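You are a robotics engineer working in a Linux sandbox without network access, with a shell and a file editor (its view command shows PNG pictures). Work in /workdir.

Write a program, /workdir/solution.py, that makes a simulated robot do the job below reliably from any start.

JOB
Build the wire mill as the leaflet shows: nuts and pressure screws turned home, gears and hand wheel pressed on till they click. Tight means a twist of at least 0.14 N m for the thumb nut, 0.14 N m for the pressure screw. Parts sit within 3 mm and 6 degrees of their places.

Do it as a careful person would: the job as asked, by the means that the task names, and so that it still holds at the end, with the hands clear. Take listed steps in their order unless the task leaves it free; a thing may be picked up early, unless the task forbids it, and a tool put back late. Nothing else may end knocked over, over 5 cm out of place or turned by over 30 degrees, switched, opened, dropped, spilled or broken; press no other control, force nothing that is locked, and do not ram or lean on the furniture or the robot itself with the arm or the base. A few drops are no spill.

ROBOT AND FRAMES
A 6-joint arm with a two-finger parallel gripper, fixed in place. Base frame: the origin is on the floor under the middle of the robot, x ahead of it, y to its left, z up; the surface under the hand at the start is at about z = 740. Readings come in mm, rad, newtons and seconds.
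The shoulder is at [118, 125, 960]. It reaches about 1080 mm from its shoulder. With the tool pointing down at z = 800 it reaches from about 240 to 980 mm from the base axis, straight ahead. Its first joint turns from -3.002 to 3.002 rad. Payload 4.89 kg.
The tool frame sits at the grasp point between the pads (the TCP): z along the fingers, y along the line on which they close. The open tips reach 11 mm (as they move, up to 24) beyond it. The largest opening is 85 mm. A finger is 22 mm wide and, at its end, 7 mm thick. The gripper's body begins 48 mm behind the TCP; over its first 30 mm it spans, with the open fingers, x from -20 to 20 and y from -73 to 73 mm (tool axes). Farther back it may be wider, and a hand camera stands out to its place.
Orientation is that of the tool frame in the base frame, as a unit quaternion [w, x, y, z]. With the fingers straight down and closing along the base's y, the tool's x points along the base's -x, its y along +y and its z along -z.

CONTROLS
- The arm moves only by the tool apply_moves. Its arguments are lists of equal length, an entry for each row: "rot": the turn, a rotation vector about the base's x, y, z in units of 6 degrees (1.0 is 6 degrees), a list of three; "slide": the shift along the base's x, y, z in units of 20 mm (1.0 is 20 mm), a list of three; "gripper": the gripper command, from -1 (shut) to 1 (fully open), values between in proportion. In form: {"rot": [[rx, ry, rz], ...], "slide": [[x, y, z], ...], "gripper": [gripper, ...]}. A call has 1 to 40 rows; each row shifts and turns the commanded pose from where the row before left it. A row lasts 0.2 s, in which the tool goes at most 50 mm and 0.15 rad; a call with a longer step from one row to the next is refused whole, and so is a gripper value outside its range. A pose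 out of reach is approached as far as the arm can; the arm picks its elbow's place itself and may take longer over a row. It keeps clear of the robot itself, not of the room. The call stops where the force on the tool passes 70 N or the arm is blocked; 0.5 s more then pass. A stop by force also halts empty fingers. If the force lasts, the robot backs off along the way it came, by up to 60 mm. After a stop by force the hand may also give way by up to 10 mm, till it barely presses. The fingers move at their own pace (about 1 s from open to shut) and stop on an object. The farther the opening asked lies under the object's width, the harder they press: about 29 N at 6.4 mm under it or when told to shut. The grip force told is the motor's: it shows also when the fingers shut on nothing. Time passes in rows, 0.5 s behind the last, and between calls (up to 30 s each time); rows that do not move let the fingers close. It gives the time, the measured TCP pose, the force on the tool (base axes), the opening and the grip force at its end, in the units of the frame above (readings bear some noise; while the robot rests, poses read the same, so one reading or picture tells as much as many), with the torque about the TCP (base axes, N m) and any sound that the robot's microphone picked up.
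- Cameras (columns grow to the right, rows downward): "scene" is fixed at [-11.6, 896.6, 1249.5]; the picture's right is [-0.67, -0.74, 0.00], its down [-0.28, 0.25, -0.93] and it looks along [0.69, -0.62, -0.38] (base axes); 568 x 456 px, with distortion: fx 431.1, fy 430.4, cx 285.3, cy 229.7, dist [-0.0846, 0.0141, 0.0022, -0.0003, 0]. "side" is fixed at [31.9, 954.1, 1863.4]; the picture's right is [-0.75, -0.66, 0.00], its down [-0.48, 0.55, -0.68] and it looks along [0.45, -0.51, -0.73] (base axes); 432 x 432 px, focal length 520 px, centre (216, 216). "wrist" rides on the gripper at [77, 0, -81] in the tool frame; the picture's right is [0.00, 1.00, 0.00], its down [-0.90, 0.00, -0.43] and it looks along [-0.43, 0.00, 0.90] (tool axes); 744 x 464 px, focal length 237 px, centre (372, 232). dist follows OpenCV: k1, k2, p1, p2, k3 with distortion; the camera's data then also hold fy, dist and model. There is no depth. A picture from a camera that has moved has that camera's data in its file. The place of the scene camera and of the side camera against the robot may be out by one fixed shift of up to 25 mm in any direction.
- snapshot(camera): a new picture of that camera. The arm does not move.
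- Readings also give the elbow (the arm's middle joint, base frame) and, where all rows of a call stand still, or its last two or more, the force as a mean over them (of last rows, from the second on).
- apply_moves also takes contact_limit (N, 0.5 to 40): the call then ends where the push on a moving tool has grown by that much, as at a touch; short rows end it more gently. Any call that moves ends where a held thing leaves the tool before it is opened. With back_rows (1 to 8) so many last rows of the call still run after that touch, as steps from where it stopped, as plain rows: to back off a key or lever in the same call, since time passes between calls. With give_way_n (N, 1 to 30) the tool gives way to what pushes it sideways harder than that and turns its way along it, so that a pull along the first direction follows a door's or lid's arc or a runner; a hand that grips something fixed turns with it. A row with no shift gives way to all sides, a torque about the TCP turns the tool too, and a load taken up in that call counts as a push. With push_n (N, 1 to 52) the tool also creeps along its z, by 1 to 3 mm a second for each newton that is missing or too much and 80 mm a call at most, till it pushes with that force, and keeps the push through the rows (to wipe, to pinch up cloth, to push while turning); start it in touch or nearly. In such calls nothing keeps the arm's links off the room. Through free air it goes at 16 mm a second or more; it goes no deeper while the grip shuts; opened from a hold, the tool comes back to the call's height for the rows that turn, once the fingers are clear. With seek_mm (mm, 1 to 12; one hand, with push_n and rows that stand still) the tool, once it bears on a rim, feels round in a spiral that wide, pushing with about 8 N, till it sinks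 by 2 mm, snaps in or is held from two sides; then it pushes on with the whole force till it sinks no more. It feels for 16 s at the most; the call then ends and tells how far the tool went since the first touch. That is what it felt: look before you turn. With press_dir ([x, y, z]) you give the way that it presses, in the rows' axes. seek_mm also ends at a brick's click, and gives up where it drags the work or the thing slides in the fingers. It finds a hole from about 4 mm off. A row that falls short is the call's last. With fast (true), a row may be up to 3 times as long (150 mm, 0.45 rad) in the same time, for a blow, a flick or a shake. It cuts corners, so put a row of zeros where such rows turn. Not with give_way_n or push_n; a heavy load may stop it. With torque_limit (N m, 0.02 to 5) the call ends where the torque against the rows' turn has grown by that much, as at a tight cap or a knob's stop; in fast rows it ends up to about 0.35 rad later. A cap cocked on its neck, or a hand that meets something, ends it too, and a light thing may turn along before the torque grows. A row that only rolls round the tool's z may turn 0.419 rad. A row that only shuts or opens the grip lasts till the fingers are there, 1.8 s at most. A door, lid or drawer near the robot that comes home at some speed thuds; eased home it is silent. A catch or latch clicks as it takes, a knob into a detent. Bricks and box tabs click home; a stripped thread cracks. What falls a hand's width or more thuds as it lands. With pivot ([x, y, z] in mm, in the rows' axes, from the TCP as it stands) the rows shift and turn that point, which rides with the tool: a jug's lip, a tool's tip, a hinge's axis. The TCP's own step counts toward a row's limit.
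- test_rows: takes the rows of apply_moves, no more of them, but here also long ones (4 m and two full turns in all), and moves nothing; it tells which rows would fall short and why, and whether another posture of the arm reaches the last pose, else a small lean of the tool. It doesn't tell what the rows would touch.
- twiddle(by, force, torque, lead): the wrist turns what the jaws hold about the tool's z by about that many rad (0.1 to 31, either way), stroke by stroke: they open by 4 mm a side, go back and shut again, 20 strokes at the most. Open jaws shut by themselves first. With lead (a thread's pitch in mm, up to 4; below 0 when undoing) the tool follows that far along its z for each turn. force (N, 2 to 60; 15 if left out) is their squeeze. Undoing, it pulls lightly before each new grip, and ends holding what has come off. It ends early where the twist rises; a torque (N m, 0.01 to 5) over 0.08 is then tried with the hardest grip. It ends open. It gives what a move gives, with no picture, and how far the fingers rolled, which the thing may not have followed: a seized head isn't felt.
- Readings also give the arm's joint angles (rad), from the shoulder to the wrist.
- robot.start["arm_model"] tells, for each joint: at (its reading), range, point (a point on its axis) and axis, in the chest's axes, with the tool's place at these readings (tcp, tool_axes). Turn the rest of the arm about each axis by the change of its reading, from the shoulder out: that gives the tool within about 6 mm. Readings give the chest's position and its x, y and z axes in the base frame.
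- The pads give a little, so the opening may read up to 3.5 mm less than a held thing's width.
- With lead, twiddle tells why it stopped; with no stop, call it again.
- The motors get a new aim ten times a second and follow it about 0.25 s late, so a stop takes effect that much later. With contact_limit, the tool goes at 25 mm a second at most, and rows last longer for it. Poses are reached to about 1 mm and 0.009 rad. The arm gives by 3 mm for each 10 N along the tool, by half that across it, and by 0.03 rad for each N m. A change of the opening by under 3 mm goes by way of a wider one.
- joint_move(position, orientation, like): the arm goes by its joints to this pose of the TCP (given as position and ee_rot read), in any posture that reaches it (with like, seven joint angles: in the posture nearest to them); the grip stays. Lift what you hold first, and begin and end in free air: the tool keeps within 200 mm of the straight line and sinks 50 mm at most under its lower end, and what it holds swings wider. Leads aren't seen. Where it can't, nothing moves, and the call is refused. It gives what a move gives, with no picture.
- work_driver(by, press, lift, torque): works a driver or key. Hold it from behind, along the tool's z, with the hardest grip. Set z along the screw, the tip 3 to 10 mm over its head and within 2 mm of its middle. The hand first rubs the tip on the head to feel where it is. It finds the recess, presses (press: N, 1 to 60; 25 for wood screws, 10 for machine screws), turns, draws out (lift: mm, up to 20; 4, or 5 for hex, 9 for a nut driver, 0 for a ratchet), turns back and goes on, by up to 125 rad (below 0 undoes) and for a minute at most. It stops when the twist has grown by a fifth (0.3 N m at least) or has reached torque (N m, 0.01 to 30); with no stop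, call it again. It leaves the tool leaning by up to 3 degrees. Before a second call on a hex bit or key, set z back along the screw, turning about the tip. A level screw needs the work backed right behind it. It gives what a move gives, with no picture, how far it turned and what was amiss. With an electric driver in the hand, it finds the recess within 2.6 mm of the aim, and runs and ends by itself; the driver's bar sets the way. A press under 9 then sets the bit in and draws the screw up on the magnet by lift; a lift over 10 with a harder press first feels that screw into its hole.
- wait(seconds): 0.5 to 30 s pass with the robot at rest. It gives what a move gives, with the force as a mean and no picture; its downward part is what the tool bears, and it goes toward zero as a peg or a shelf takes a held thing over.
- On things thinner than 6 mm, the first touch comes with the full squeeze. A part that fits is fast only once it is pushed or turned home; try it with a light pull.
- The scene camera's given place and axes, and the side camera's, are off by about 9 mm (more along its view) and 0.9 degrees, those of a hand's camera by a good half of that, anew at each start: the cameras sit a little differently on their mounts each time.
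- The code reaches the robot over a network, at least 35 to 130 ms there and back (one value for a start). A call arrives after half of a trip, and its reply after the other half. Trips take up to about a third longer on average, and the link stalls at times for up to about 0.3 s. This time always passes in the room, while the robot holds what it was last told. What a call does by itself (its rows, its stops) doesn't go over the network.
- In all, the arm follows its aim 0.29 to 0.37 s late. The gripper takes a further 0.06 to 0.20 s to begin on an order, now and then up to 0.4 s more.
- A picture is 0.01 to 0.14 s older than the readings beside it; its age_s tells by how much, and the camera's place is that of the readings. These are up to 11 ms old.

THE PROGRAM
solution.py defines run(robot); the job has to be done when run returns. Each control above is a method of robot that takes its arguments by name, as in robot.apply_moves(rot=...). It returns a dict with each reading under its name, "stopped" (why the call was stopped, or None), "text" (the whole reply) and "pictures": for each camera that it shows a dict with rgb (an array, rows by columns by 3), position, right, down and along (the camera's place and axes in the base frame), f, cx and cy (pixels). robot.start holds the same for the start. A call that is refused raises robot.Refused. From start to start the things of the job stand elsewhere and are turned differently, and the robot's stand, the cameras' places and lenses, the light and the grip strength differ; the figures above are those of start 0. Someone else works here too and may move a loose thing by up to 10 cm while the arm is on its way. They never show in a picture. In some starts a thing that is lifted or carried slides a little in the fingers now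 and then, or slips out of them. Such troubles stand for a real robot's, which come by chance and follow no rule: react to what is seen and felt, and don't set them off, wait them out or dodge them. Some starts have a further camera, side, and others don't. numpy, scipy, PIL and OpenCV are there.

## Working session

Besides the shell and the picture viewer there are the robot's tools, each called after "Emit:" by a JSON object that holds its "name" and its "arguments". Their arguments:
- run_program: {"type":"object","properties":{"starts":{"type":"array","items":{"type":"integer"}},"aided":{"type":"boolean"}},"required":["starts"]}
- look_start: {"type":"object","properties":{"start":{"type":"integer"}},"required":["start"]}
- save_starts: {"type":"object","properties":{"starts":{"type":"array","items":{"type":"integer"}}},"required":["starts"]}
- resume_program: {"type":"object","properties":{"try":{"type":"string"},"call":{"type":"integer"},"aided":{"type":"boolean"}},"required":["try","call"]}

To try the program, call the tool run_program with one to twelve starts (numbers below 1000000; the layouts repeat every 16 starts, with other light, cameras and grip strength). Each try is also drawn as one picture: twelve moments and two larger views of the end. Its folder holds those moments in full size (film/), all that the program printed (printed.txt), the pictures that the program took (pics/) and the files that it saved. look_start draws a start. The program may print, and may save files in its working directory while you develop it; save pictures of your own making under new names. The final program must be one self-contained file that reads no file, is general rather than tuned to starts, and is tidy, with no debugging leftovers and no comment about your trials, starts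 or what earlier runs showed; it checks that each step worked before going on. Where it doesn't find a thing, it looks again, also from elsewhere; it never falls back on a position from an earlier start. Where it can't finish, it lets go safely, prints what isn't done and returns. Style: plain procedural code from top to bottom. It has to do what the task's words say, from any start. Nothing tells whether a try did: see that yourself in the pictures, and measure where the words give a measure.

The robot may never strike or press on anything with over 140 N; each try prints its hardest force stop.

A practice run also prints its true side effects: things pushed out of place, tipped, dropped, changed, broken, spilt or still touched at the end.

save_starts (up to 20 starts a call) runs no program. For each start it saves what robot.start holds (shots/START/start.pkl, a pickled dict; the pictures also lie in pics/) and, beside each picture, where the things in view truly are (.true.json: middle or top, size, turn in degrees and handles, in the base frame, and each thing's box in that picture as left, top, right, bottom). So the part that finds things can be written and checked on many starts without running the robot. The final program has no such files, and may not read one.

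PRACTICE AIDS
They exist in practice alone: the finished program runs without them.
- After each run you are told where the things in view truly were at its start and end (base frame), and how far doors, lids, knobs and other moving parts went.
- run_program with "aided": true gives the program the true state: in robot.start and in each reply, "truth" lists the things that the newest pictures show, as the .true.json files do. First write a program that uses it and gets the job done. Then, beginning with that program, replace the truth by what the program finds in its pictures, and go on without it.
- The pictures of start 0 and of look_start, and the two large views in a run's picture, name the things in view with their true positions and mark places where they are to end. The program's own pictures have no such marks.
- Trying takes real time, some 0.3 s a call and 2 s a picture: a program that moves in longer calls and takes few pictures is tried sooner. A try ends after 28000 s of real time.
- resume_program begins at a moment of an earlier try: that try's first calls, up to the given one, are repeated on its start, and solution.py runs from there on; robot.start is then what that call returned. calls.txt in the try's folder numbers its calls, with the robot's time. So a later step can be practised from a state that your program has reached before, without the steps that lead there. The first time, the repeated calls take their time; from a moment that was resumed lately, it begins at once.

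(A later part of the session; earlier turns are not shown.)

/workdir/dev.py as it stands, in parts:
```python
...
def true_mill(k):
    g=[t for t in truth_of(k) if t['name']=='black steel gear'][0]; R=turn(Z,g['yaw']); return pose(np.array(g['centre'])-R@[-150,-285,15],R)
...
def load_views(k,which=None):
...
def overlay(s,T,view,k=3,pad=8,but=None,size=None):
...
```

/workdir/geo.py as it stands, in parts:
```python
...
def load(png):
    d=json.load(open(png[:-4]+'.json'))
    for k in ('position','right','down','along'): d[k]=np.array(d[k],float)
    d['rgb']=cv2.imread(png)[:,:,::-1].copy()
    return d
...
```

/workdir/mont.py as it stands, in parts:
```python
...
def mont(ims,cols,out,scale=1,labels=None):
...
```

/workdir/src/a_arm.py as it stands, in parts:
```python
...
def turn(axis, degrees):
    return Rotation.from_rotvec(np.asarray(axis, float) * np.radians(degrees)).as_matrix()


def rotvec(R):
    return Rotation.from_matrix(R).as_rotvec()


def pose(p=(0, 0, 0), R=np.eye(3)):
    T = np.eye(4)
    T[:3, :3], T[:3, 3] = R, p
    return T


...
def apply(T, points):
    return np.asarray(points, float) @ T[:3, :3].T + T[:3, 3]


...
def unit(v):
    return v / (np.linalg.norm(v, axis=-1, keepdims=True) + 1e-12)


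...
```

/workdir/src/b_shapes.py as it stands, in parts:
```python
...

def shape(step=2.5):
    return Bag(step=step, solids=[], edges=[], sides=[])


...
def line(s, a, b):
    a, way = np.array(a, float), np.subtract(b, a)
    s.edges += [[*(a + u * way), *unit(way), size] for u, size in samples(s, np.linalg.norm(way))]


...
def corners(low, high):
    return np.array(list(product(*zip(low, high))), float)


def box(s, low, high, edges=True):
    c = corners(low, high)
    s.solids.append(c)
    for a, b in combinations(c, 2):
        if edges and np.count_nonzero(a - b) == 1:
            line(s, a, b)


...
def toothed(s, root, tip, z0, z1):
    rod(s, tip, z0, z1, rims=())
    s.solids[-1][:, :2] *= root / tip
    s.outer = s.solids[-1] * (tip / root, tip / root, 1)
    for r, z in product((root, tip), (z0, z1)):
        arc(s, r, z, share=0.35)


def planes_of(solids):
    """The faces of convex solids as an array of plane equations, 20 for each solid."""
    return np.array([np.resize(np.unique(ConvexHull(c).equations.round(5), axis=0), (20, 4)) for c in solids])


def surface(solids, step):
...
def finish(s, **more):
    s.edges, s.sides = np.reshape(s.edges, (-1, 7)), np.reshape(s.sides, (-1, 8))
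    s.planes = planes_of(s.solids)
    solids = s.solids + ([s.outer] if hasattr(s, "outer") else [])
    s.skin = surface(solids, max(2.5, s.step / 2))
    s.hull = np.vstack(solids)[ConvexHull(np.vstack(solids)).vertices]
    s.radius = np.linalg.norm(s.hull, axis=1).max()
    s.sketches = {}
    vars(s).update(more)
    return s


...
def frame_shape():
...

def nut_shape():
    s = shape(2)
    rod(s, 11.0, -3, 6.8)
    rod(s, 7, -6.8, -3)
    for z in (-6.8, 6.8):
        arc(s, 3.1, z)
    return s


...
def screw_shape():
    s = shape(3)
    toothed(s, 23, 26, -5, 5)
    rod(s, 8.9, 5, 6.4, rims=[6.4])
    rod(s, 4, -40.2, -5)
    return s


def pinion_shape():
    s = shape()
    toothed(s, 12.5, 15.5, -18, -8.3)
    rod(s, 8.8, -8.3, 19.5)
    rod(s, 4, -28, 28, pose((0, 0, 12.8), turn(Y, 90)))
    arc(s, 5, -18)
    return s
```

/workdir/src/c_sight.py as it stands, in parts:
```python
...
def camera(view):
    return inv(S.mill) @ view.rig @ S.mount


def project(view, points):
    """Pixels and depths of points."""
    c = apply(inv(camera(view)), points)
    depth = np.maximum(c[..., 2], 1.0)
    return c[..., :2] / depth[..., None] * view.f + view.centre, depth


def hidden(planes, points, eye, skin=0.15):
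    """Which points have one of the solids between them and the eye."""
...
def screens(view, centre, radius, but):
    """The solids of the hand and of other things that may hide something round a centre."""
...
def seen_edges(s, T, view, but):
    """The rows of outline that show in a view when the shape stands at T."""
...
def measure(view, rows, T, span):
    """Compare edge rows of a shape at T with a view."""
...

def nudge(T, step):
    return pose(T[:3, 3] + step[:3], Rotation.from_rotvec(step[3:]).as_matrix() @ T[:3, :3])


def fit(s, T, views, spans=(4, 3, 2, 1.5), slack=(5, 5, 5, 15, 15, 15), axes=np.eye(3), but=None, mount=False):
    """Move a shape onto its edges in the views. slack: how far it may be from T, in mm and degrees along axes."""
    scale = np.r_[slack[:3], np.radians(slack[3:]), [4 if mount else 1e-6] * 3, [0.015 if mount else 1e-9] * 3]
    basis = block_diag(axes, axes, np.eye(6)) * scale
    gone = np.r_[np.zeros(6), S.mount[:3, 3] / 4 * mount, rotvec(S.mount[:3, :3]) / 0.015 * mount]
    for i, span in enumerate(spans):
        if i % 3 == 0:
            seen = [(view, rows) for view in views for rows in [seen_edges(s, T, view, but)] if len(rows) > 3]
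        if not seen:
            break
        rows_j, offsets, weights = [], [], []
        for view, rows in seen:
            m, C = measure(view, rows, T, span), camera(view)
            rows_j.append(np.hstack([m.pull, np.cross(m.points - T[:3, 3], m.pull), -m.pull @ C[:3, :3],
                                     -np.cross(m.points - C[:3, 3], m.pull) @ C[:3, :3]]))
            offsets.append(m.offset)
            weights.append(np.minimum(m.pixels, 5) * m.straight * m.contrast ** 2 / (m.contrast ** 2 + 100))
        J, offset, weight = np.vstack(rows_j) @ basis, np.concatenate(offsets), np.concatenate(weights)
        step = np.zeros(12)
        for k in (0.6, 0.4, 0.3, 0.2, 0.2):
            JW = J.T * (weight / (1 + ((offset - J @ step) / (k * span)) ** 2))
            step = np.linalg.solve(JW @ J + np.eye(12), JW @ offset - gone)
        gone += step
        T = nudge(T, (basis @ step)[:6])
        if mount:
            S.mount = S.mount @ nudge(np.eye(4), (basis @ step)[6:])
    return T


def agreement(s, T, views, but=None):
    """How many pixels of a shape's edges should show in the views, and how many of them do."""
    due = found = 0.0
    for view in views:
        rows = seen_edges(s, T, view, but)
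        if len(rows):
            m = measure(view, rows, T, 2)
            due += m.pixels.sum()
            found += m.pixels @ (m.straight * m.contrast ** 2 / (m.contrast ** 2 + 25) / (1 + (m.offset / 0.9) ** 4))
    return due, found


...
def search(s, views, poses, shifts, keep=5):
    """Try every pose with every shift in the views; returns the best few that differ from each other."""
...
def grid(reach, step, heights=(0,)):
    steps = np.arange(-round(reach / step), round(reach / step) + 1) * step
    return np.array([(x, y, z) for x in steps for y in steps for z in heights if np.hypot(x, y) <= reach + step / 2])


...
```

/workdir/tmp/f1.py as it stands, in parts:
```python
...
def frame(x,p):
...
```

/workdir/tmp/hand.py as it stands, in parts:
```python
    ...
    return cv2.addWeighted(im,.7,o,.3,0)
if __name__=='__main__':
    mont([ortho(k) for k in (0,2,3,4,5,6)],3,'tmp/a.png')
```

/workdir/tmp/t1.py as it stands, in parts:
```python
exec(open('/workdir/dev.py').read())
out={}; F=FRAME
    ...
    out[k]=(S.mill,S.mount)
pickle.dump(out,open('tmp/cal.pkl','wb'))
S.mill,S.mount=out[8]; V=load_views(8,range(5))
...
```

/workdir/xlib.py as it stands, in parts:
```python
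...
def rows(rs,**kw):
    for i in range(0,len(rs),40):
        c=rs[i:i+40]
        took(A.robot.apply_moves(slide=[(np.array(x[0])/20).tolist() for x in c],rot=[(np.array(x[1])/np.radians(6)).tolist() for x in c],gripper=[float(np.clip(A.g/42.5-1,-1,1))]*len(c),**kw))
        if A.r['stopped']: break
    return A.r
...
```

View /workdir/tmp/a.png

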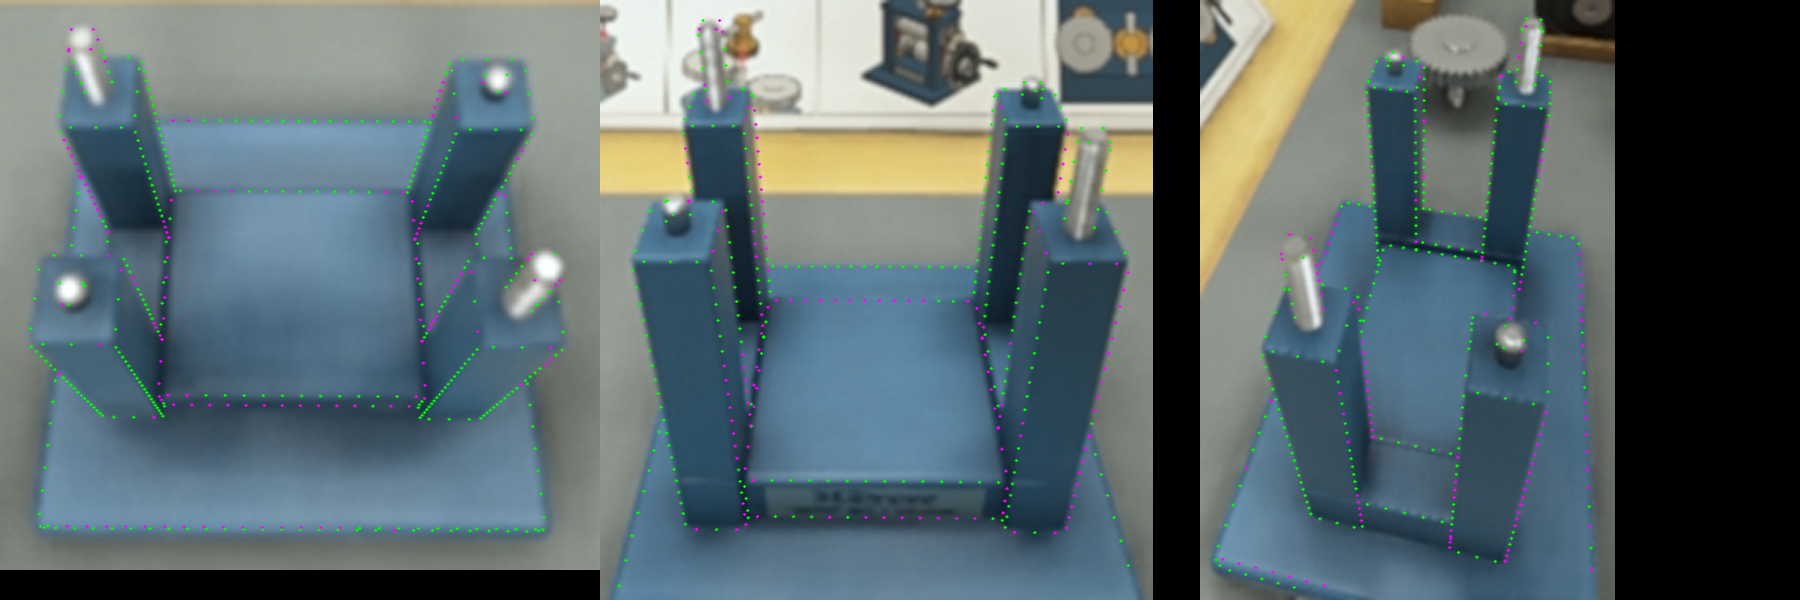

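```bash
cd /workdir && cat > tmp/t2.py <<'E'
exec(open('/workdir/dev.py').read())
cal=pickle.load(open('tmp/cal.pkl','rb'))
def ortho(V,z,xr,yr,s):
    x=np.arange(xr[1],xr[0],-1/s); y=np.arange(yr[1],yr[0],-1/s); Y_,X_=np.meshgrid(y,x); P=np.stack([X_,Y_,0*X_+z],-1); I=[]
    for v in V:
        uv,d=project(v,P); im=cv2.remap(v.rgb,np.float32(uv),None,cv2.INTER_CUBIC).astype(np.float32)
        m=np.ones(v.rgb.shape[:2],np.uint8)
        for c in v.fingers: cv2.fillConvexPoly(m,cv2.convexHull(np.int32(project(v,apply(inv(S.mill)@v.tool,c))[0])),0)
        im[(cv2.remap(m,np.float32(uv),None,cv2.INTER_NEAREST)==0)|(d<20)]=np.nan; I.append(im)
    im=np.nan_to_num(np.nanmedian(I,0))[...,::-1].astype(np.uint8).copy()
    for a in range(-500,500,50):
        if xr[0]<a<xr[1]: cv2.line(im,(0,int((xr[1]-a)*s)),(12,int((xr[1]-a)*s)),(0,0,255)); cv2.putText(im,str(a),(12,int((xr[1]-a)*s)+4),0,.35,(0,0,255))
        if yr[0]<a<yr[1]: cv2.line(im,(int((yr[1]-a)*s),0),(int((yr[1]-a)*s),12),(0,0,255)); cv2.putText(im,str(a),(int((yr[1]-a)*s)-10,22),0,.35,(0,0,255))
    return im
if __name__=='__main__':
    O=[]
    for k in range(16):
        S.mill,S.mount=cal[k]; V=load_views(k,range(5,15)); O.append(ortho(V,-6,(-290,260),(-480,450),.52))
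    mont(O,4,'tmp/a.png',1,list(range(16)))
E
python3 tmp/t2.py 2>/dev/null
```

```text
(no output)
```

View /workdir/tmp/a.png

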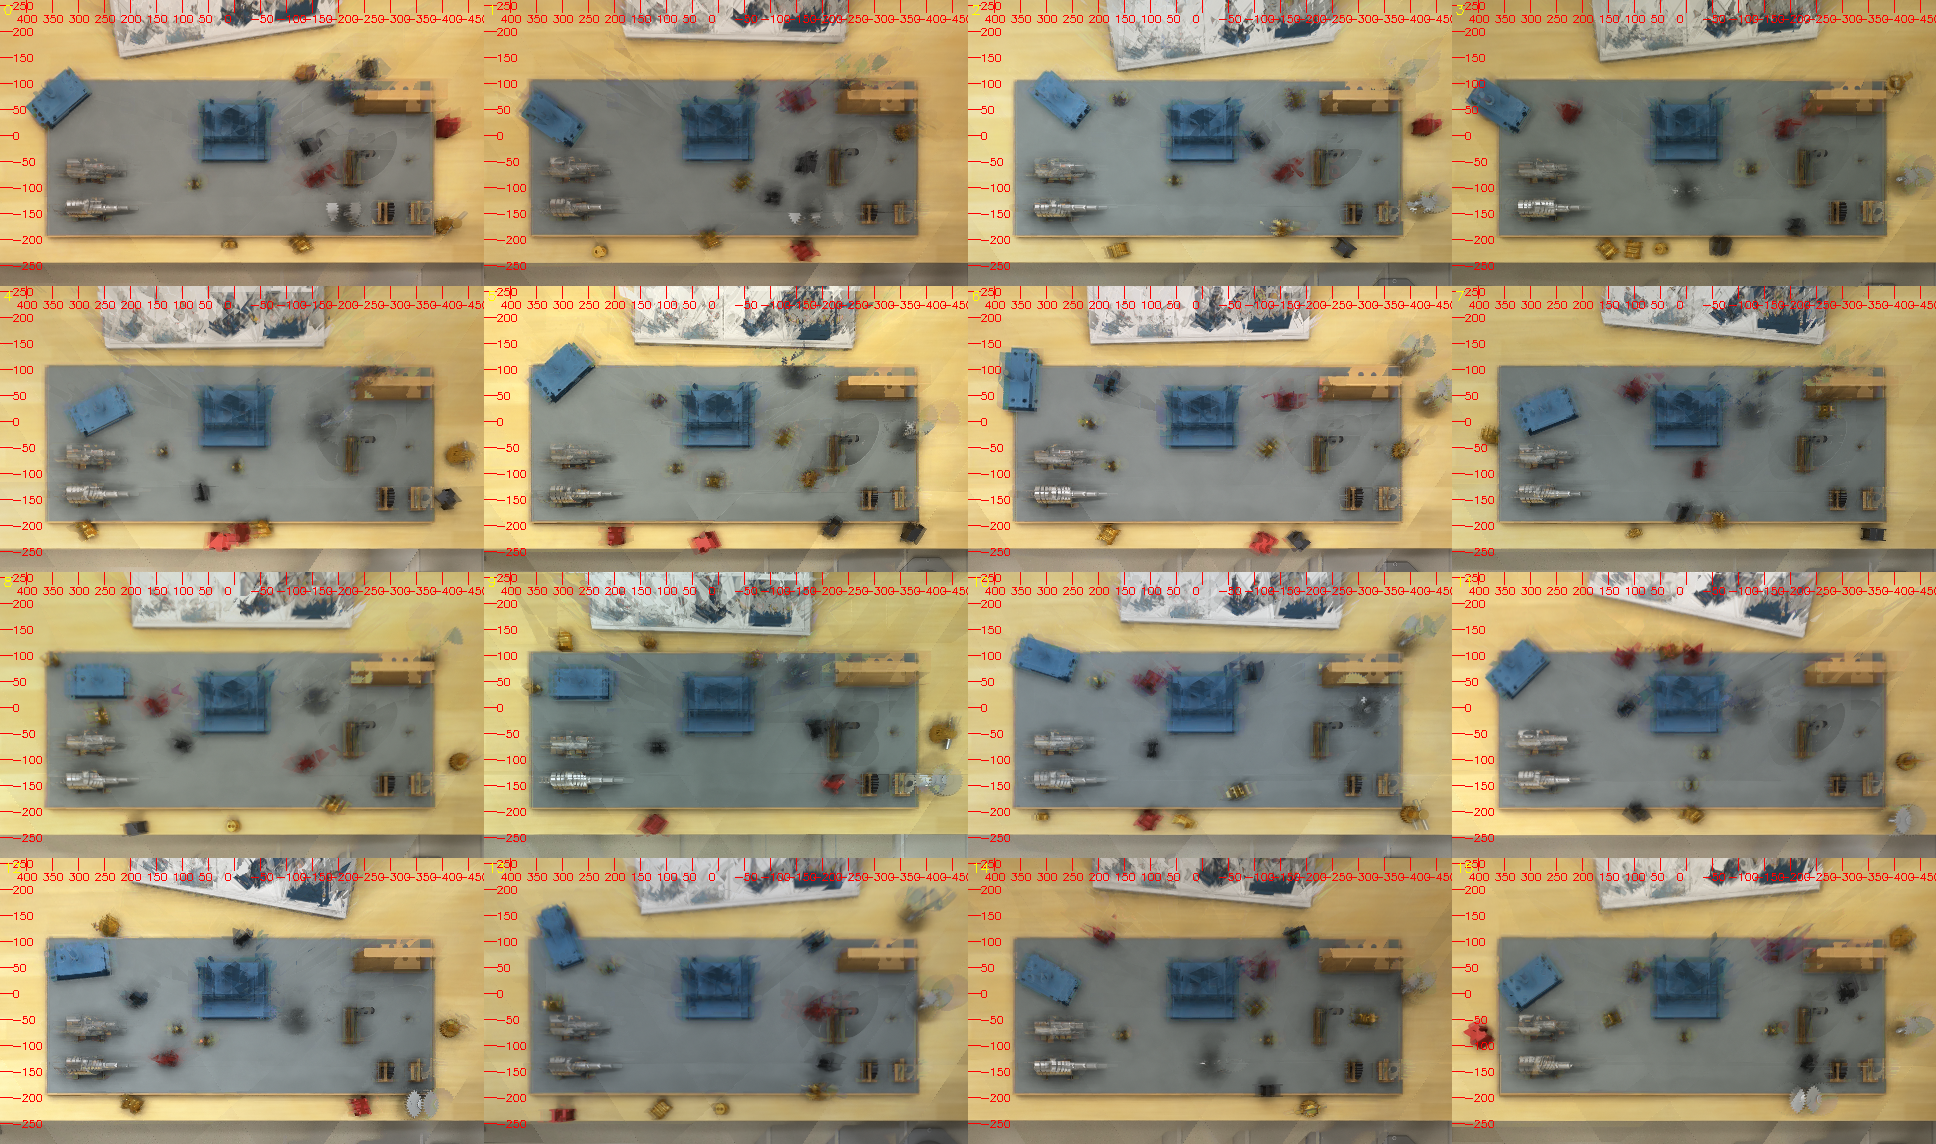

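```bash
cd /workdir && cat >> dev.py <<'E'
def allrows(s,eye):
    s.edges, s.sides = np.reshape(s.edges, (-1, 7)), np.reshape(s.sides, (-1, 8))
    centre, axis, r = s.sides[:, :3], s.sides[:, 3:6], s.sides[:, 6:7]
    out = eye - centre - axis * np.sum((eye - centre) * axis, axis=1, keepdims=True)
    k = abs(r) / (np.linalg.norm(out, axis=1, keepdims=True) + 1e-9)
    limb = centre + abs(r) * k * unit(out) + r * np.sqrt(abs(1 - k * k)) * np.cross(axis, unit(out))
    return np.vstack([s.edges, np.hstack([limb, axis, s.sides[:, 7:]])])
def pfit(build,x,data,spans=(5,3,2,2,1.5),free=None,hand=True):
    """data: (mill,mount,T,view)"""
    x=dict(x); free=free or list(x)
    for span in spans:
        s=build(Bag(**x)); pl=planes_of(s.solids); alt=[build(Bag(**{**x,f:x[f]+1e-4})) for f in free]; J=[];o=[];W=[]
        for S.mill,S.mount,T,v in data:
            eye=camera(v)[:3,3]; e=apply(inv(T),eye); rows=allrows(s,e); P=apply(T,rows[:,:3]); uv,d=project(v,P)
            ok=~hidden(pl,rows[:,:3],e)&(d>30)&(uv>4).all(1)&(uv<v.size-5).all(1)
            if hand: ok&=~hidden(screens(v,T[:3,3],400,None),P,eye,.6)
            if ok.sum()<3: continue
            m=measure(v,rows[ok],T,span)
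            J.append(np.array([np.sum(((allrows(a,e)-rows)[ok,:3]@T[:3,:3].T)*m.pull,1)/1e-4 for a in alt]).T); o.append(m.offset); W.append(np.minimum(m.pixels,5)*m.straight*m.contrast**2/(m.contrast**2+100))
        J=np.vstack(J);o=np.concatenate(o);W=np.concatenate(W);st=np.zeros(len(free))
        for k in(.6,.4,.3,.2,.2):
            JW=J.T*(W/(1+((o-J@st)/(k*span))**2)); st=np.linalg.solve(JW@J+np.eye(len(free))*.3,JW@o)
        for f,d in zip(free,st): x[f]+=d
    print(' '.join(f'{f}={x[f]:.2f}' for f in free),'| med',np.median(abs(o[W>.5])).round(2)); return x
E
cat > tmp/t3.py <<'E'
exec(open('/workdir/dev.py').read())
cal=pickle.load(open('tmp/cal.pkl','rb')); S.things=[]; D=[];C=[]
for k in (0,2,3,4,5,6,7,9,10,12,14,15):
    S.mill,S.mount=cal[k]
    for v in load_views(k,range(15)): D.append((*cal[k],np.eye(4),v)); del v.rgb
def board(p):
    s=shape(15); box(s,(p.x0,p.y0,p.z0),(p.x1,p.y1,p.z1)); return s
pfit(board,dict(x0=-195,x1=100,y0=-380,y1=358,z0=-12,z1=0),D,(4,3,2,1.5))
def mat(p):
    s=shape(15); box(s,(p.x0,p.y0,p.z1-.01),(p.x1,p.y1,p.z1)); return s
pfit(mat,dict(x0=-193,x1=98,y0=-378,y1=356,z1=0),D,(2,2,1.5))
def rack(p):
    s=shape(5); box(s,(p.x0,p.y0,0),(p.x1,p.y1,p.z1)); return s
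pfit(rack,dict(x0=38,x1=66,y0=-365,y1=-218,z1=33),D,(8,6,4,3,2,1.5))
def peg(p):
    s=shape(2); rod(s,p.r,0,p.h,pose((p.x,p.y,0))); return s
pfit(peg,dict(x=-55,y=-332,r=4,h=14),D,(6,4,3,2,1.5))
def pads(p):
    s=shape(2)
    for k in(1,-1): box(s,(p.x0,k*p.a+p.y,-27),(p.x1,k*p.b+p.y,p.t))
    return s
H=[(m,c,inv(m)@v.tool,v) for m,c,_,v in D]
x=pfit(pads,dict(x0=-11,x1=11,a=42.5,b=50,t=10.8,y=0),H[::2],(3,2,1.5,1.5),free=['x0','x1','a','t','y'],hand=False)
for i in range(12): pfit(pads,x,H[i*15:i*15+15:2],(2,1.5,1.5),free=['x1','a','t','y'],hand=False)
S.mill,S.mount=cal[2]; V=load_views(2,[5,9]); P=finish(pads(Bag(**x))); O=[]
for v in V: v.planes=planes_of([corners((0,0,-300),(1,1,-299))]); v.rgb=(255*(v.rgb/255)**.5).astype(np.uint8); O.append(overlay(P,inv(S.mill)@v.tool,v,4))
mont(O,1,'tmp/a.png')
E
python3 tmp/t3.py
```

```text
x0=-194.61 x1=102.57 y0=-379.49 y1=358.85 z0=-9.94 z1=-1.60 | med 0.33
x0=-192.17 x1=101.81 y0=-377.12 y1=357.06 z1=-0.24 | med 0.2
x0=36.95 x1=72.96 y0=-360.03 y1=-220.31 z1=27.50 | med 0.19
x=-54.31 y=-331.24 r=-0.00 h=10.73 | med 0.23
x0=-9.98 x1=10.42 a=42.36 t=10.09 y=0.05 | med 0.52
x1=10.30 a=42.33 t=10.12 y=-0.27 | med 0.21
x1=9.84 a=42.22 t=9.27 y=-0.21 | med 0.34
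x1=10.05 a=42.24 t=9.79 y=0.23 | med 0.12
x1=10.50 a=42.38 t=10.41 y=0.02 | med 0.19
x1=9.62 a=42.11 t=9.35 y=-0.07 | med 0.27
x1=10.00 a=42.21 t=9.65 y=-0.08 | med 0.2
x1=9.89 a=42.17 t=9.53 y=0.11 | med 0.17
x1=10.47 a=42.32 t=10.20 y=0.08 | med 0.26
x1=10.58 a=42.49 t=10.09 y=-0.01 | med 0.22
x1=10.53 a=42.45 t=10.42 y=0.26 | med 0.22
x1=10.48 a=42.40 t=10.11 y=0.04 | med 0.24
x1=10.36 a=42.45 t=10.05 y=0.29 | med 0.22
```

View /workdir/tmp/a.png

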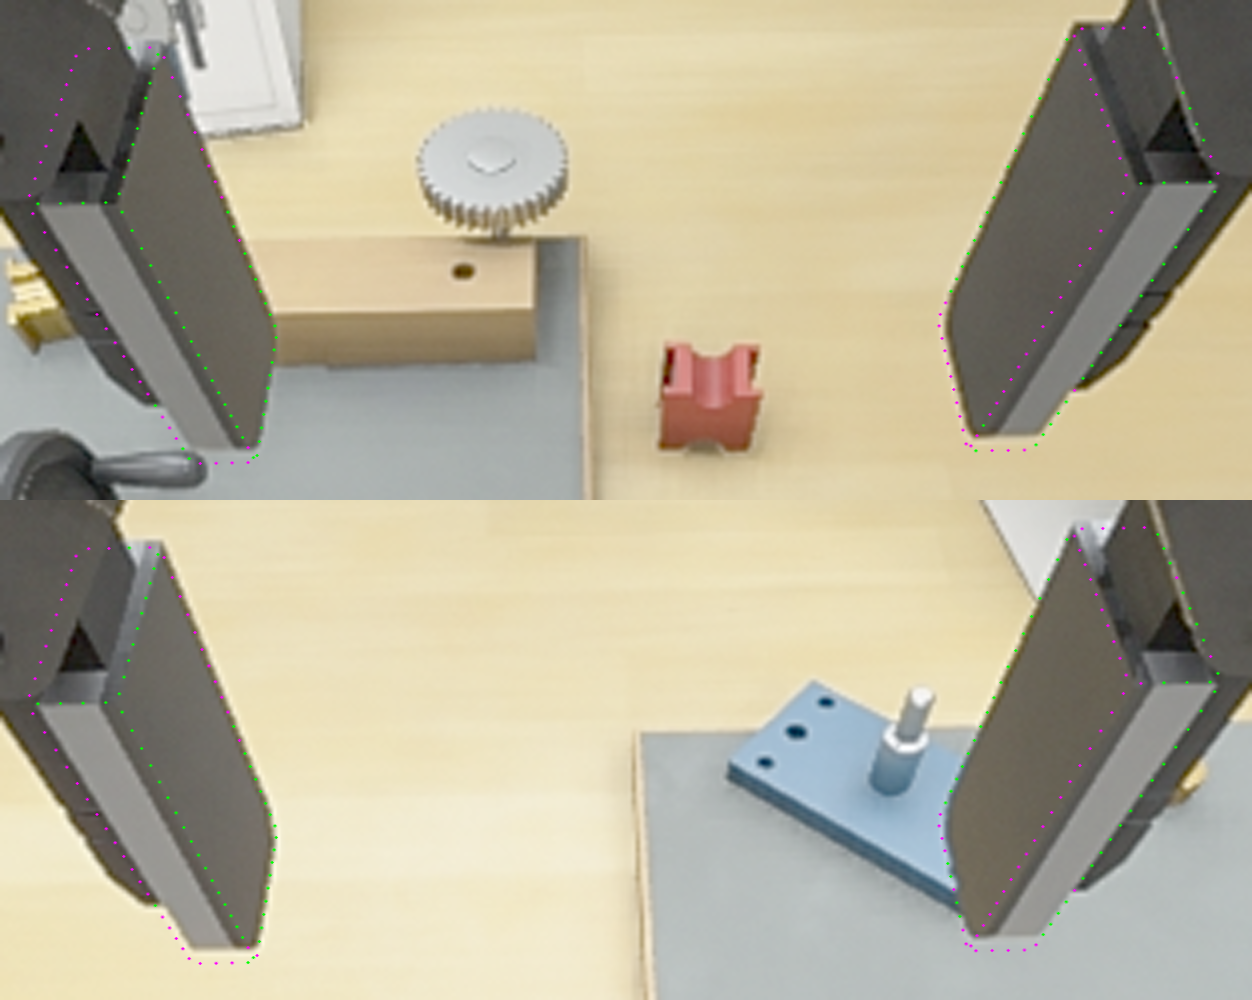

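```bash
cd /workdir && cat > tmp/t4.py <<'E'
exec(open('/workdir/tmp/t2.py').read().split("if __name__")[0])
S.mill,S.mount=cal[2]; V=load_views(2); O=[]
def ortho1(v,z,c,r,s):
    im=ortho([v],z,(c[0]-r,c[0]+r),(c[1]-r,c[1]+r),s); o=im.copy()
    for a in range(-r//10*10,r+1,10):
        k=int((r-a)*s); col=(0,0,255) if a==0 else (255,255,0); cv2.line(o,(k,0),(k,999),col); cv2.line(o,(0,k),(999,k),col)
    return cv2.addWeighted(im,.75,o,.25,0)
for i,v in enumerate(V):
    if v.tag=='black_steel_gear': g=v
    if v.tag=='hand_wheel': w=v
    if v.tag=='pressure_screw': sc=v
    if v.tag=='brass_pinion': pn=v
O=[ortho1(w,0,(-60,-330),30,8),ortho1(w,12,(-60,-330),30,8),ortho1(sc,45.1,(92,-346),30,8),ortho1(pn,9.7,(-178,-149),30,8),
   ortho1(V[8],0,(-110,275),60,4),ortho1(V[9],6,(-110,275),60,4),ortho1(g,8.4,(-150,-315),60,4),ortho1(w,12,(-63,-221),60,4)]
mont(O,4,'tmp/a.png')
E
python3 tmp/t4.py 2>/dev/null
```

```text
(no output)
```

View /workdir/tmp/a.png

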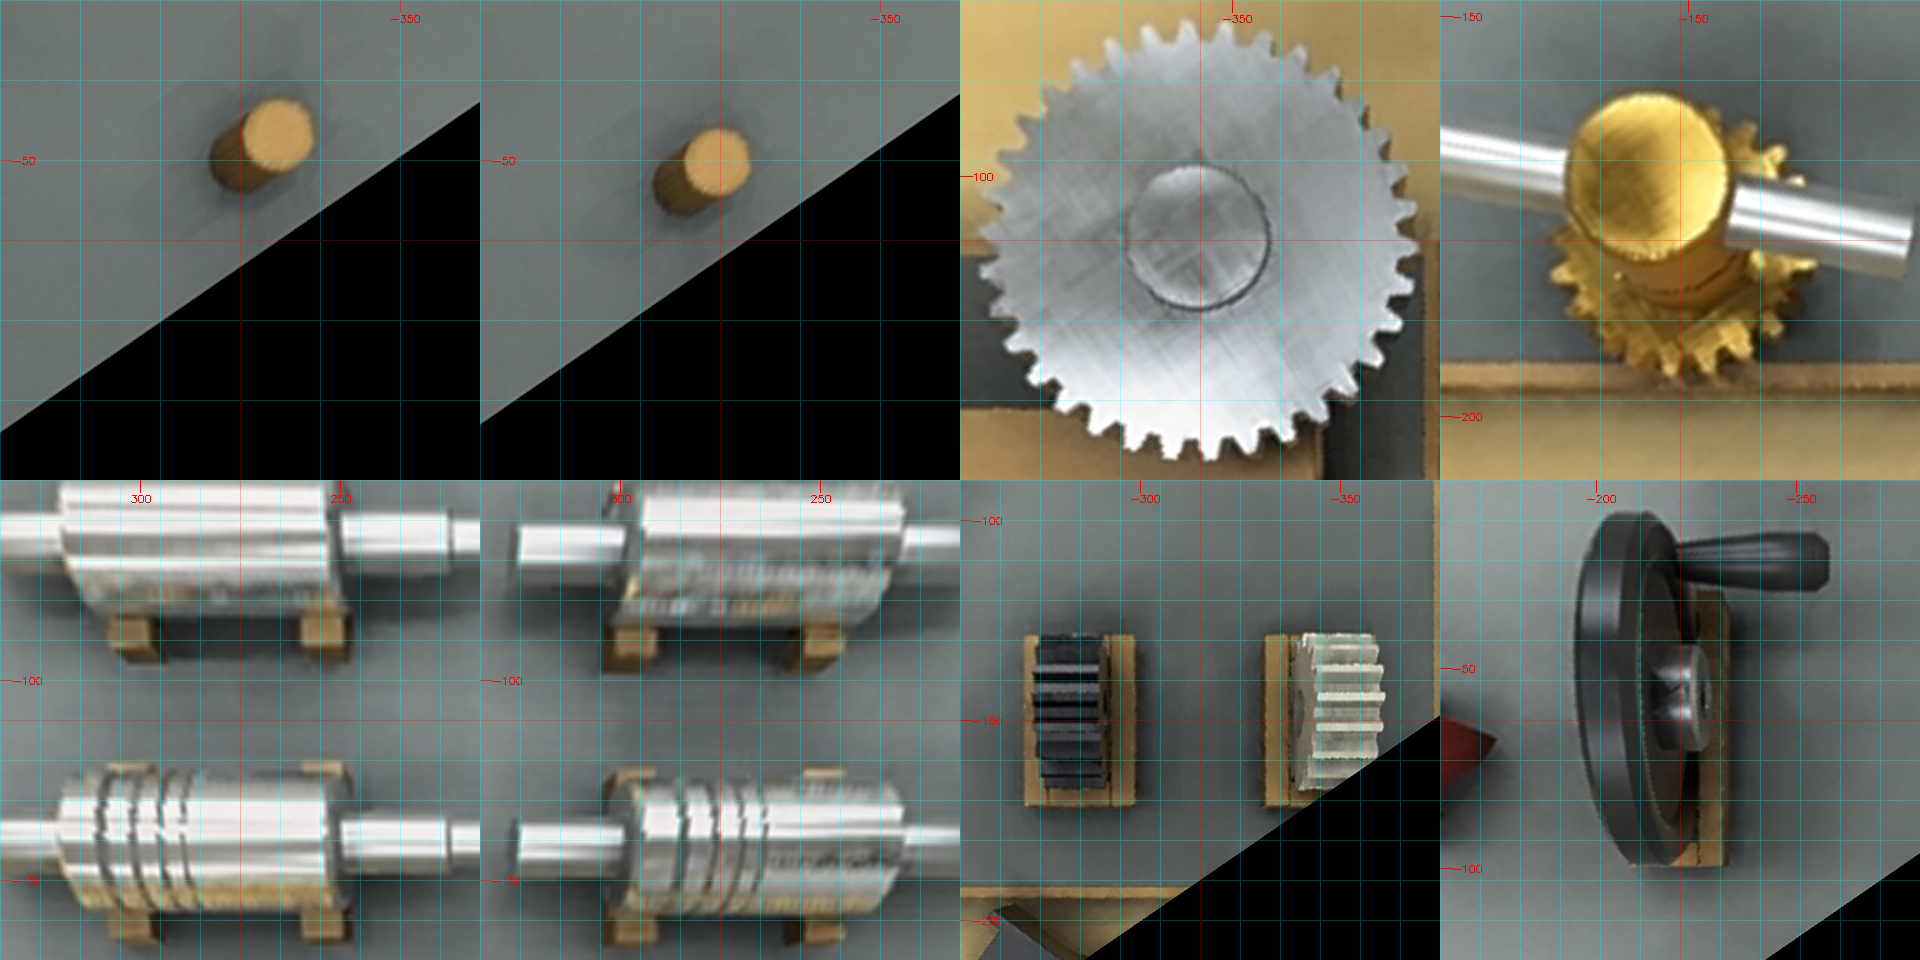

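```bash
cd /workdir && cat > tmp/t5.py <<'E'
exec(open('/workdir/dev.py').read())
cal=pickle.load(open('tmp/cal.pkl','rb')); S.things=[]; D=[]
for k in range(16):
    S.mill,S.mount=cal[k]
    for v in load_views(k,range(5,15,2)): D.append((*cal[k],inv(S.mill)@v.tool,v)); del v.rgb
def pads(p):
    s=shape(2)
    for k in(1,-1):
        line(s,(-p.x0,k*42.5,-25),(-p.x0,k*42.5,5)); line(s,(-7,k*42.5,p.t),(7,k*42.5,p.t))
        line(s,(10.8,k*p.a,-20),(10.8,k*p.a,5)); line(s,(10.8,k*p.b,-20),(10.8,k*p.b,5))
    s.solids.append(corners((0,0,300),(1,1,301))); return s
x=pfit(pads,dict(x0=10.4,t=10.5,a=43.8,b=49.6),D,(2,1.5,1.5),hand=False)
for i in range(0,16,2): pfit(pads,x,D[i*5:i*5+5],(2,1.5,1.5),hand=False)
E
python3 tmp/t5.py
```

```text
x0=10.29 t=10.46 a=44.36 b=49.55 | med 0.43
x0=10.07 t=10.27 a=44.30 b=49.45 | med 0.6
x0=10.46 t=9.76 a=44.11 b=49.25 | med 0.44
x0=10.15 t=10.66 a=44.43 b=49.74 | med 0.08
x0=10.65 t=10.34 a=44.21 b=49.34 | med 0.17
x0=11.15 t=11.03 a=44.87 b=49.11 | med 0.08
x0=9.92 t=10.22 a=44.49 b=49.84 | med 0.07
x0=9.76 t=10.28 a=44.44 b=49.55 | med 0.42
x0=10.06 t=10.38 a=44.45 b=49.76 | med 0.08
```

```bash
cd /workdir && python3 - <<'E'
import re
s=open('src/c_sight.py').read()
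a=s.index('def nudge'); b=s.index('def agreement')
s=s[:a]+'''def nudge(T, step):
    return pose(T[:3, 3] + step[:3], Rotation.from_rotvec(step[3:]).as_matrix() @ T[:3, :3])


def best_step(J, measured, span, gone):
    """The robust least squares step onto measured edges, held back by the way that is gone already."""
    offset, step = np.concatenate([m.offset for m in measured]), np.zeros(len(gone))
    weight = np.concatenate([np.minimum(m.pixels, 5) * m.straight / (1 + 100 / (m.contrast ** 2 + 1e-6))
                             for m in measured])
    for k in (0.6, 0.4, 0.3, 0.2, 0.2):
        JW = J.T * (weight / (1 + ((offset - J @ step) / (k * span)) ** 2))
        step = np.linalg.solve(JW @ J + np.eye(len(gone)), JW @ offset - gone)
    return step


def fit(s, T, views, spans=(4, 3, 2, 1.5), slack=(5, 5, 5, 15, 15, 15), axes=np.eye(3), but=None):
    """Move a shape onto its edges in the views. slack: how far it may be from T, in mm and degrees along axes."""
    basis, gone = block_diag(axes, axes) * np.r_[slack[:3], np.radians(slack[3:])], np.zeros(6)
    for i, span in enumerate(spans):
        if i % 3 == 0:
            seen = [(view, rows) for view in views for rows in [seen_edges(s, T, view, but)] if len(rows) > 3]
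        if not seen:
            break
        measured = [measure(view, rows, T, span) for view, rows in seen]
        J = np.vstack([np.hstack([m.pull, np.cross(m.points - T[:3, 3], m.pull)]) for m in measured])
        step = best_step(J @ basis, measured, span, gone)
        T, gone = nudge(T, basis @ step), gone + step
    return T


'''+s[b:]
open('src/c_sight.py','w').write(s)
s=open('src/b_shapes.py').read()
s=s.replace("toothed(s, 23, 26, -5, 5)","toothed(s, 24.7, 27.2, -5, 5)").replace("toothed(s, 12.5, 15.5, -18, -8.3)","toothed(s, 14.4, 17, -18, -8.3)")
s=s.replace('''def nut_shape():''','''def board_shape():
    s = shape(12)
    box(s, BOARD[0], BOARD[1], edges=False)
    mat = [(-192, -377, 0), (102, -377, 0), (102, 357, 0), (-192, 357, 0)]
    for a, b in zip(mat, mat[1:] + mat):
        line(s, a, b)
    return s


def holder_shape(*sizes):
    """Blocks on the board, each given by its middle, its half lengths and its height."""
    s = shape(5)
    for x, y, dx, dy, height in sizes:
        box(s, (x - dx, y - dy, 0), (x + dx, y + dy, height))
    return s


def leaflet_shape():
    s = shape(12)
    box(s, (-148.5, -210, -3), (148.5, 210, 0))
    return s


def pad_edges():
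    """Edge rows of the wide open finger pads, in the tool frame."""
    s = shape(2)
    for side in (1, -1):
        line(s, (-7, 42.5 * side, 10.45), (7, 42.5 * side, 10.45))
        for x, y in ((-10.3, 42.5), (10.8, 44.35), (10.8, 49.55)):
            line(s, (x, y * side, -22), (x, y * side, 5))
    return np.array(s.edges)


def nut_shape():''')
s=s.replace('''def shape(step=2.5):''','''TABLE = -12.0
BOARD = np.array([(-195, -380, TABLE), (105, 360, 0)])


def shape(step=2.5):''')
s=s.replace("s.skin = surface(solids, max(2.5, s.step / 2))","s.skin = surface(solids, max(2.5, s.step * 0.6))")
open('src/b_shapes.py','w').write(s)
E
cat > src/d_find.py <<'E'


# ---------------------------------------------------------------- finding the mill

HALF_TURNS = [np.eye(3), turn(Z, 180), turn(X, 180), turn(Y, 180)]
FRAME = finish(frame_shape(), round=False, twins=HALF_TURNS[:2])
MAT = finish(board_shape())
SEAT = np.repeat([4, 0.015], 3)  # how far a camera may sit off its given place, in mm and rad


def align(views):
    """Set the mill's place and the wrist camera's seat roughly, so that all views of the mill's frame agree."""
    marks, mill = [], S.mill
    for view in views:
        T = search(FRAME, [view], [np.eye(4)], grid(30, 2.5), 1)[0]
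        T = fit(FRAME, T, [view], (8, 6, 4, 3, 2), (15, 15, 15, 3, 3, 3))
        marks.append(project(view, apply(T, FRAME.skin[::200]))[0])

    def errors(x):
        S.mill, S.mount = mill @ pose(x[:3], turn(Z, x[3])), nudge(np.eye(4), x[4:] * SEAT)
        return np.r_[np.ravel([project(v, FRAME.skin[::200])[0] - uv for v, uv in zip(views, marks)]), x[4:]]

    errors(least_squares(errors, np.zeros(10), loss="soft_l1").x)


def calibrate(views, spans):
    """Refine the mill's place and the camera's seat on the edges of the frame, the mat and the finger pads."""
    seen = [(v, seen_edges(s, np.eye(4), v, None), False) for v in views for s in (FRAME, MAT)]
    seen += [(v, pad_edges(), True) for v in views]
    for span in spans:
        measured, J = [], []
        for view, rows, in_hand in [entry for entry in seen if len(entry[1])]:
            m, C = measure(view, rows, inv(S.mill) @ view.tool if in_hand else np.eye(4), span), camera(view)
            of_mill = np.c_[m.pull, np.cross(m.points, m.pull)[:, 2] / 50] * (not in_hand) * 20
            of_seat = -np.c_[m.pull @ C[:3, :3], np.cross(m.points - C[:3, 3], m.pull) @ C[:3, :3]] * SEAT
            measured.append(m)
            J.append(np.c_[of_mill, of_seat])
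        gone = np.r_[np.zeros(4), np.r_[S.mount[:3, 3], rotvec(S.mount[:3, :3])] / SEAT]
        step = best_step(np.vstack(J), measured, span, gone)
        S.mill = S.mill @ pose(step[:3] * 20, turn(Z, np.degrees(step[3] * 0.4)))
        S.mount = S.mount @ nudge(np.eye(4), step[4:] * SEAT)
E
cat > tmp/t1.py <<'E'
exec(open('/workdir/dev.py').read())
out={}; F=FRAME
for k in range(16):
    M=S.mill=true_mill(k); S.mount=np.eye(4); S.things=[]; V=load_views(k,range(15)); t=time.time()
    align(V[:5]); calibrate(V[:5],(4,3,2,1.5)); T=inv(M)@S.mill; a=(T[:3,3].copy(),np.degrees(rotvec(T[:3,:3]))[2].round(2)); m0=S.mount
    calibrate(V,(3,2,1.5,1.5)); T=inv(M)@S.mill
    e=apply(m0,[0,10,120])-apply(S.mount,[0,10,120])
    print(k,*a,'|',T[:3,3],np.degrees(rotvec(T[:3,:3]))[2].round(2),S.mount[:3,3],np.degrees(rotvec(S.mount[:3,:3])),e,np.array([np.divide(*agreement(s,np.eye(4),V)[::-1]) for s in (F,MAT)]),fit(F,np.eye(4),V[:5],(2,1.5))[:3,3],round(time.time()-t,1))
    out[k]=(S.mill,S.mount)
pickle.dump(out,open('tmp/cal.pkl','wb'))
E
python3 tmp/t1.py
```

```text
0 [-0.32  0.24 -0.28] 0.05 | [-0.3   0.31 -0.13] 0.02 [1.5  2.6  4.64] [ 0.14 -0.31 -0.32] [-0.04  0.01 -0.06] [0.65 0.73] [ 0.07 -0.15  0.03] 1.7
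1 [-0.35  0.2  -0.21] -0.07 | [-0.48  0.12 -0.11] 0.04 [-3.22 -6.57 -9.09] [-0.04  0.5   0.21] [ 0.1  -0.01 -0.03] [0.64 0.77] [-0.19  0.   -0.24] 1.9
2 [-0.28 -0.12 -0.31] -0.01 | [-0.38 -0.11 -0.23] 0.01 [ 4.44 -0.67 -1.5 ] [-0.06  0.46  0.85] [-0.    0.   -0.07] [0.65 0.82] [ 0.01 -0.01  0.04] 1.8
3 [-0.12  0.28 -0.03] -0.06 | [-0.15  0.21  0.09] 0.0 [-0.24 -0.34  6.9 ] [-0.91 -0.46 -0.03] [ 0.05  0.01 -0.05] [0.65 0.82] [ 0.02  0.   -0.07] 1.9
4 [-0.28  0.31 -0.06] -0.05 | [-0.26  0.19 -0.07] 0.05 [2.4  5.13 6.76] [-0.    0.19 -0.2 ] [ 0.03  0.03 -0.03] [0.64 0.83] [-0.21 -0.06  0.04] 1.9
5 [-0.21 -0.03 -0.12] 0.02 | [-0.24 -0.05  0.07] 0.01 [-3.05 -3.76  1.77] [0.19 0.59 0.36] [-0.01  0.04 -0.12] [0.69 0.75] [ 0.05 -0.04 -0.22] 1.9
6 [ 0.09 -0.19 -0.36] -0.03 | [ 0.06 -0.16 -0.1 ] -0.0 [2.79 4.16 4.46] [-0.18  0.23 -0.  ] [-0.    0.04 -0.14] [0.69 0.79] [ 0.07 -0.07 -0.12] 1.8
7 [0.31 0.21 0.1 ] -0.04 | [0.27 0.16 0.23] 0.0 [ 4.47  2.32 -3.16] [ 0.04 -0.79 -0.1 ] [ 0.04  0.04 -0.1 ] [0.67 0.81] [-0.2   0.05 -0.16] 2.0
8 [-0.37  0.22 -0.22] 0.16 | [-0.3   0.29 -0.67] 0.04 [ 4.25 -1.29  6.47] [ 0.29  0.37 -0.11] [-0.12  0.22 -0.48] [0.53 0.8 ] [-0.27 -0.14  0.34] 1.9
9 [-0.84 -0.06  0.06] 0.03 | [-0.77 -0.11  0.03] 0.02 [4.07 6.39 2.17] [-0.02  0.05  0.34] [ 0.01  0.07 -0.16] [0.65 0.83] [-0.42  0.11  0.14] 1.9
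10 [-0.38  0.07  0.14] -0.18 | [-0.36  0.06 -0.11] 0.01 [-1.92  3.17 -1.53] [-0.06 -0.03 -0.26] [ 0.07  0.14 -0.32] [0.62 0.78] [-0.39 -0.14  0.29] 1.9
11 [ 0.09 -0.06 -1.04] 0.16 | [ 0.03  0.06 -0.77] 0.01 [  2.36  -2.93 -10.86] [-0.47 -0.32 -0.34] [-0.13 -0.06  0.01] [0.55 0.65] [-0.14 -0.08 -0.05] 1.9
12 [ 0.09  0.03 -0.02] -0.14 | [ 0.11 -0.04 -0.  ] 0.02 [-6.09 -1.97 -1.54] [ 0.73 -0.21 -0.08] [ 0.09 -0.04 -0.05] [0.68 0.78] [-0.12 -0.04  0.16] 1.9
13 [-0.02 -0.01 -0.51] -0.13 | [-0.03  0.04 -0.69] 0.01 [-5.88  0.58  1.61] [ 0.58 -0.15  0.16] [ 0.01  0.07 -0.32] [0.53 0.74] [-0.21 -0.27  0.4 ] 2.0
14 [-0.27  0.38  0.05] 0.02 | [-0.19  0.35 -0.1 ] 0.03 [4.41 2.71 1.69] [ 0.21 -0.53  0.19] [ 0.02  0.12 -0.22] [0.63 0.8 ] [-0.25 -0.05  0.21] 1.9
15 [-0.45  0.36 -0.07] -0.03 | [-0.42  0.22 -0.23] 0.02 [ 6.6  -4.91  0.18] [-0.26  0.17  0.29] [ 0.06  0.11 -0.25] [0.61 0.81] [-0.22  0.21  0.24] 1.9
```

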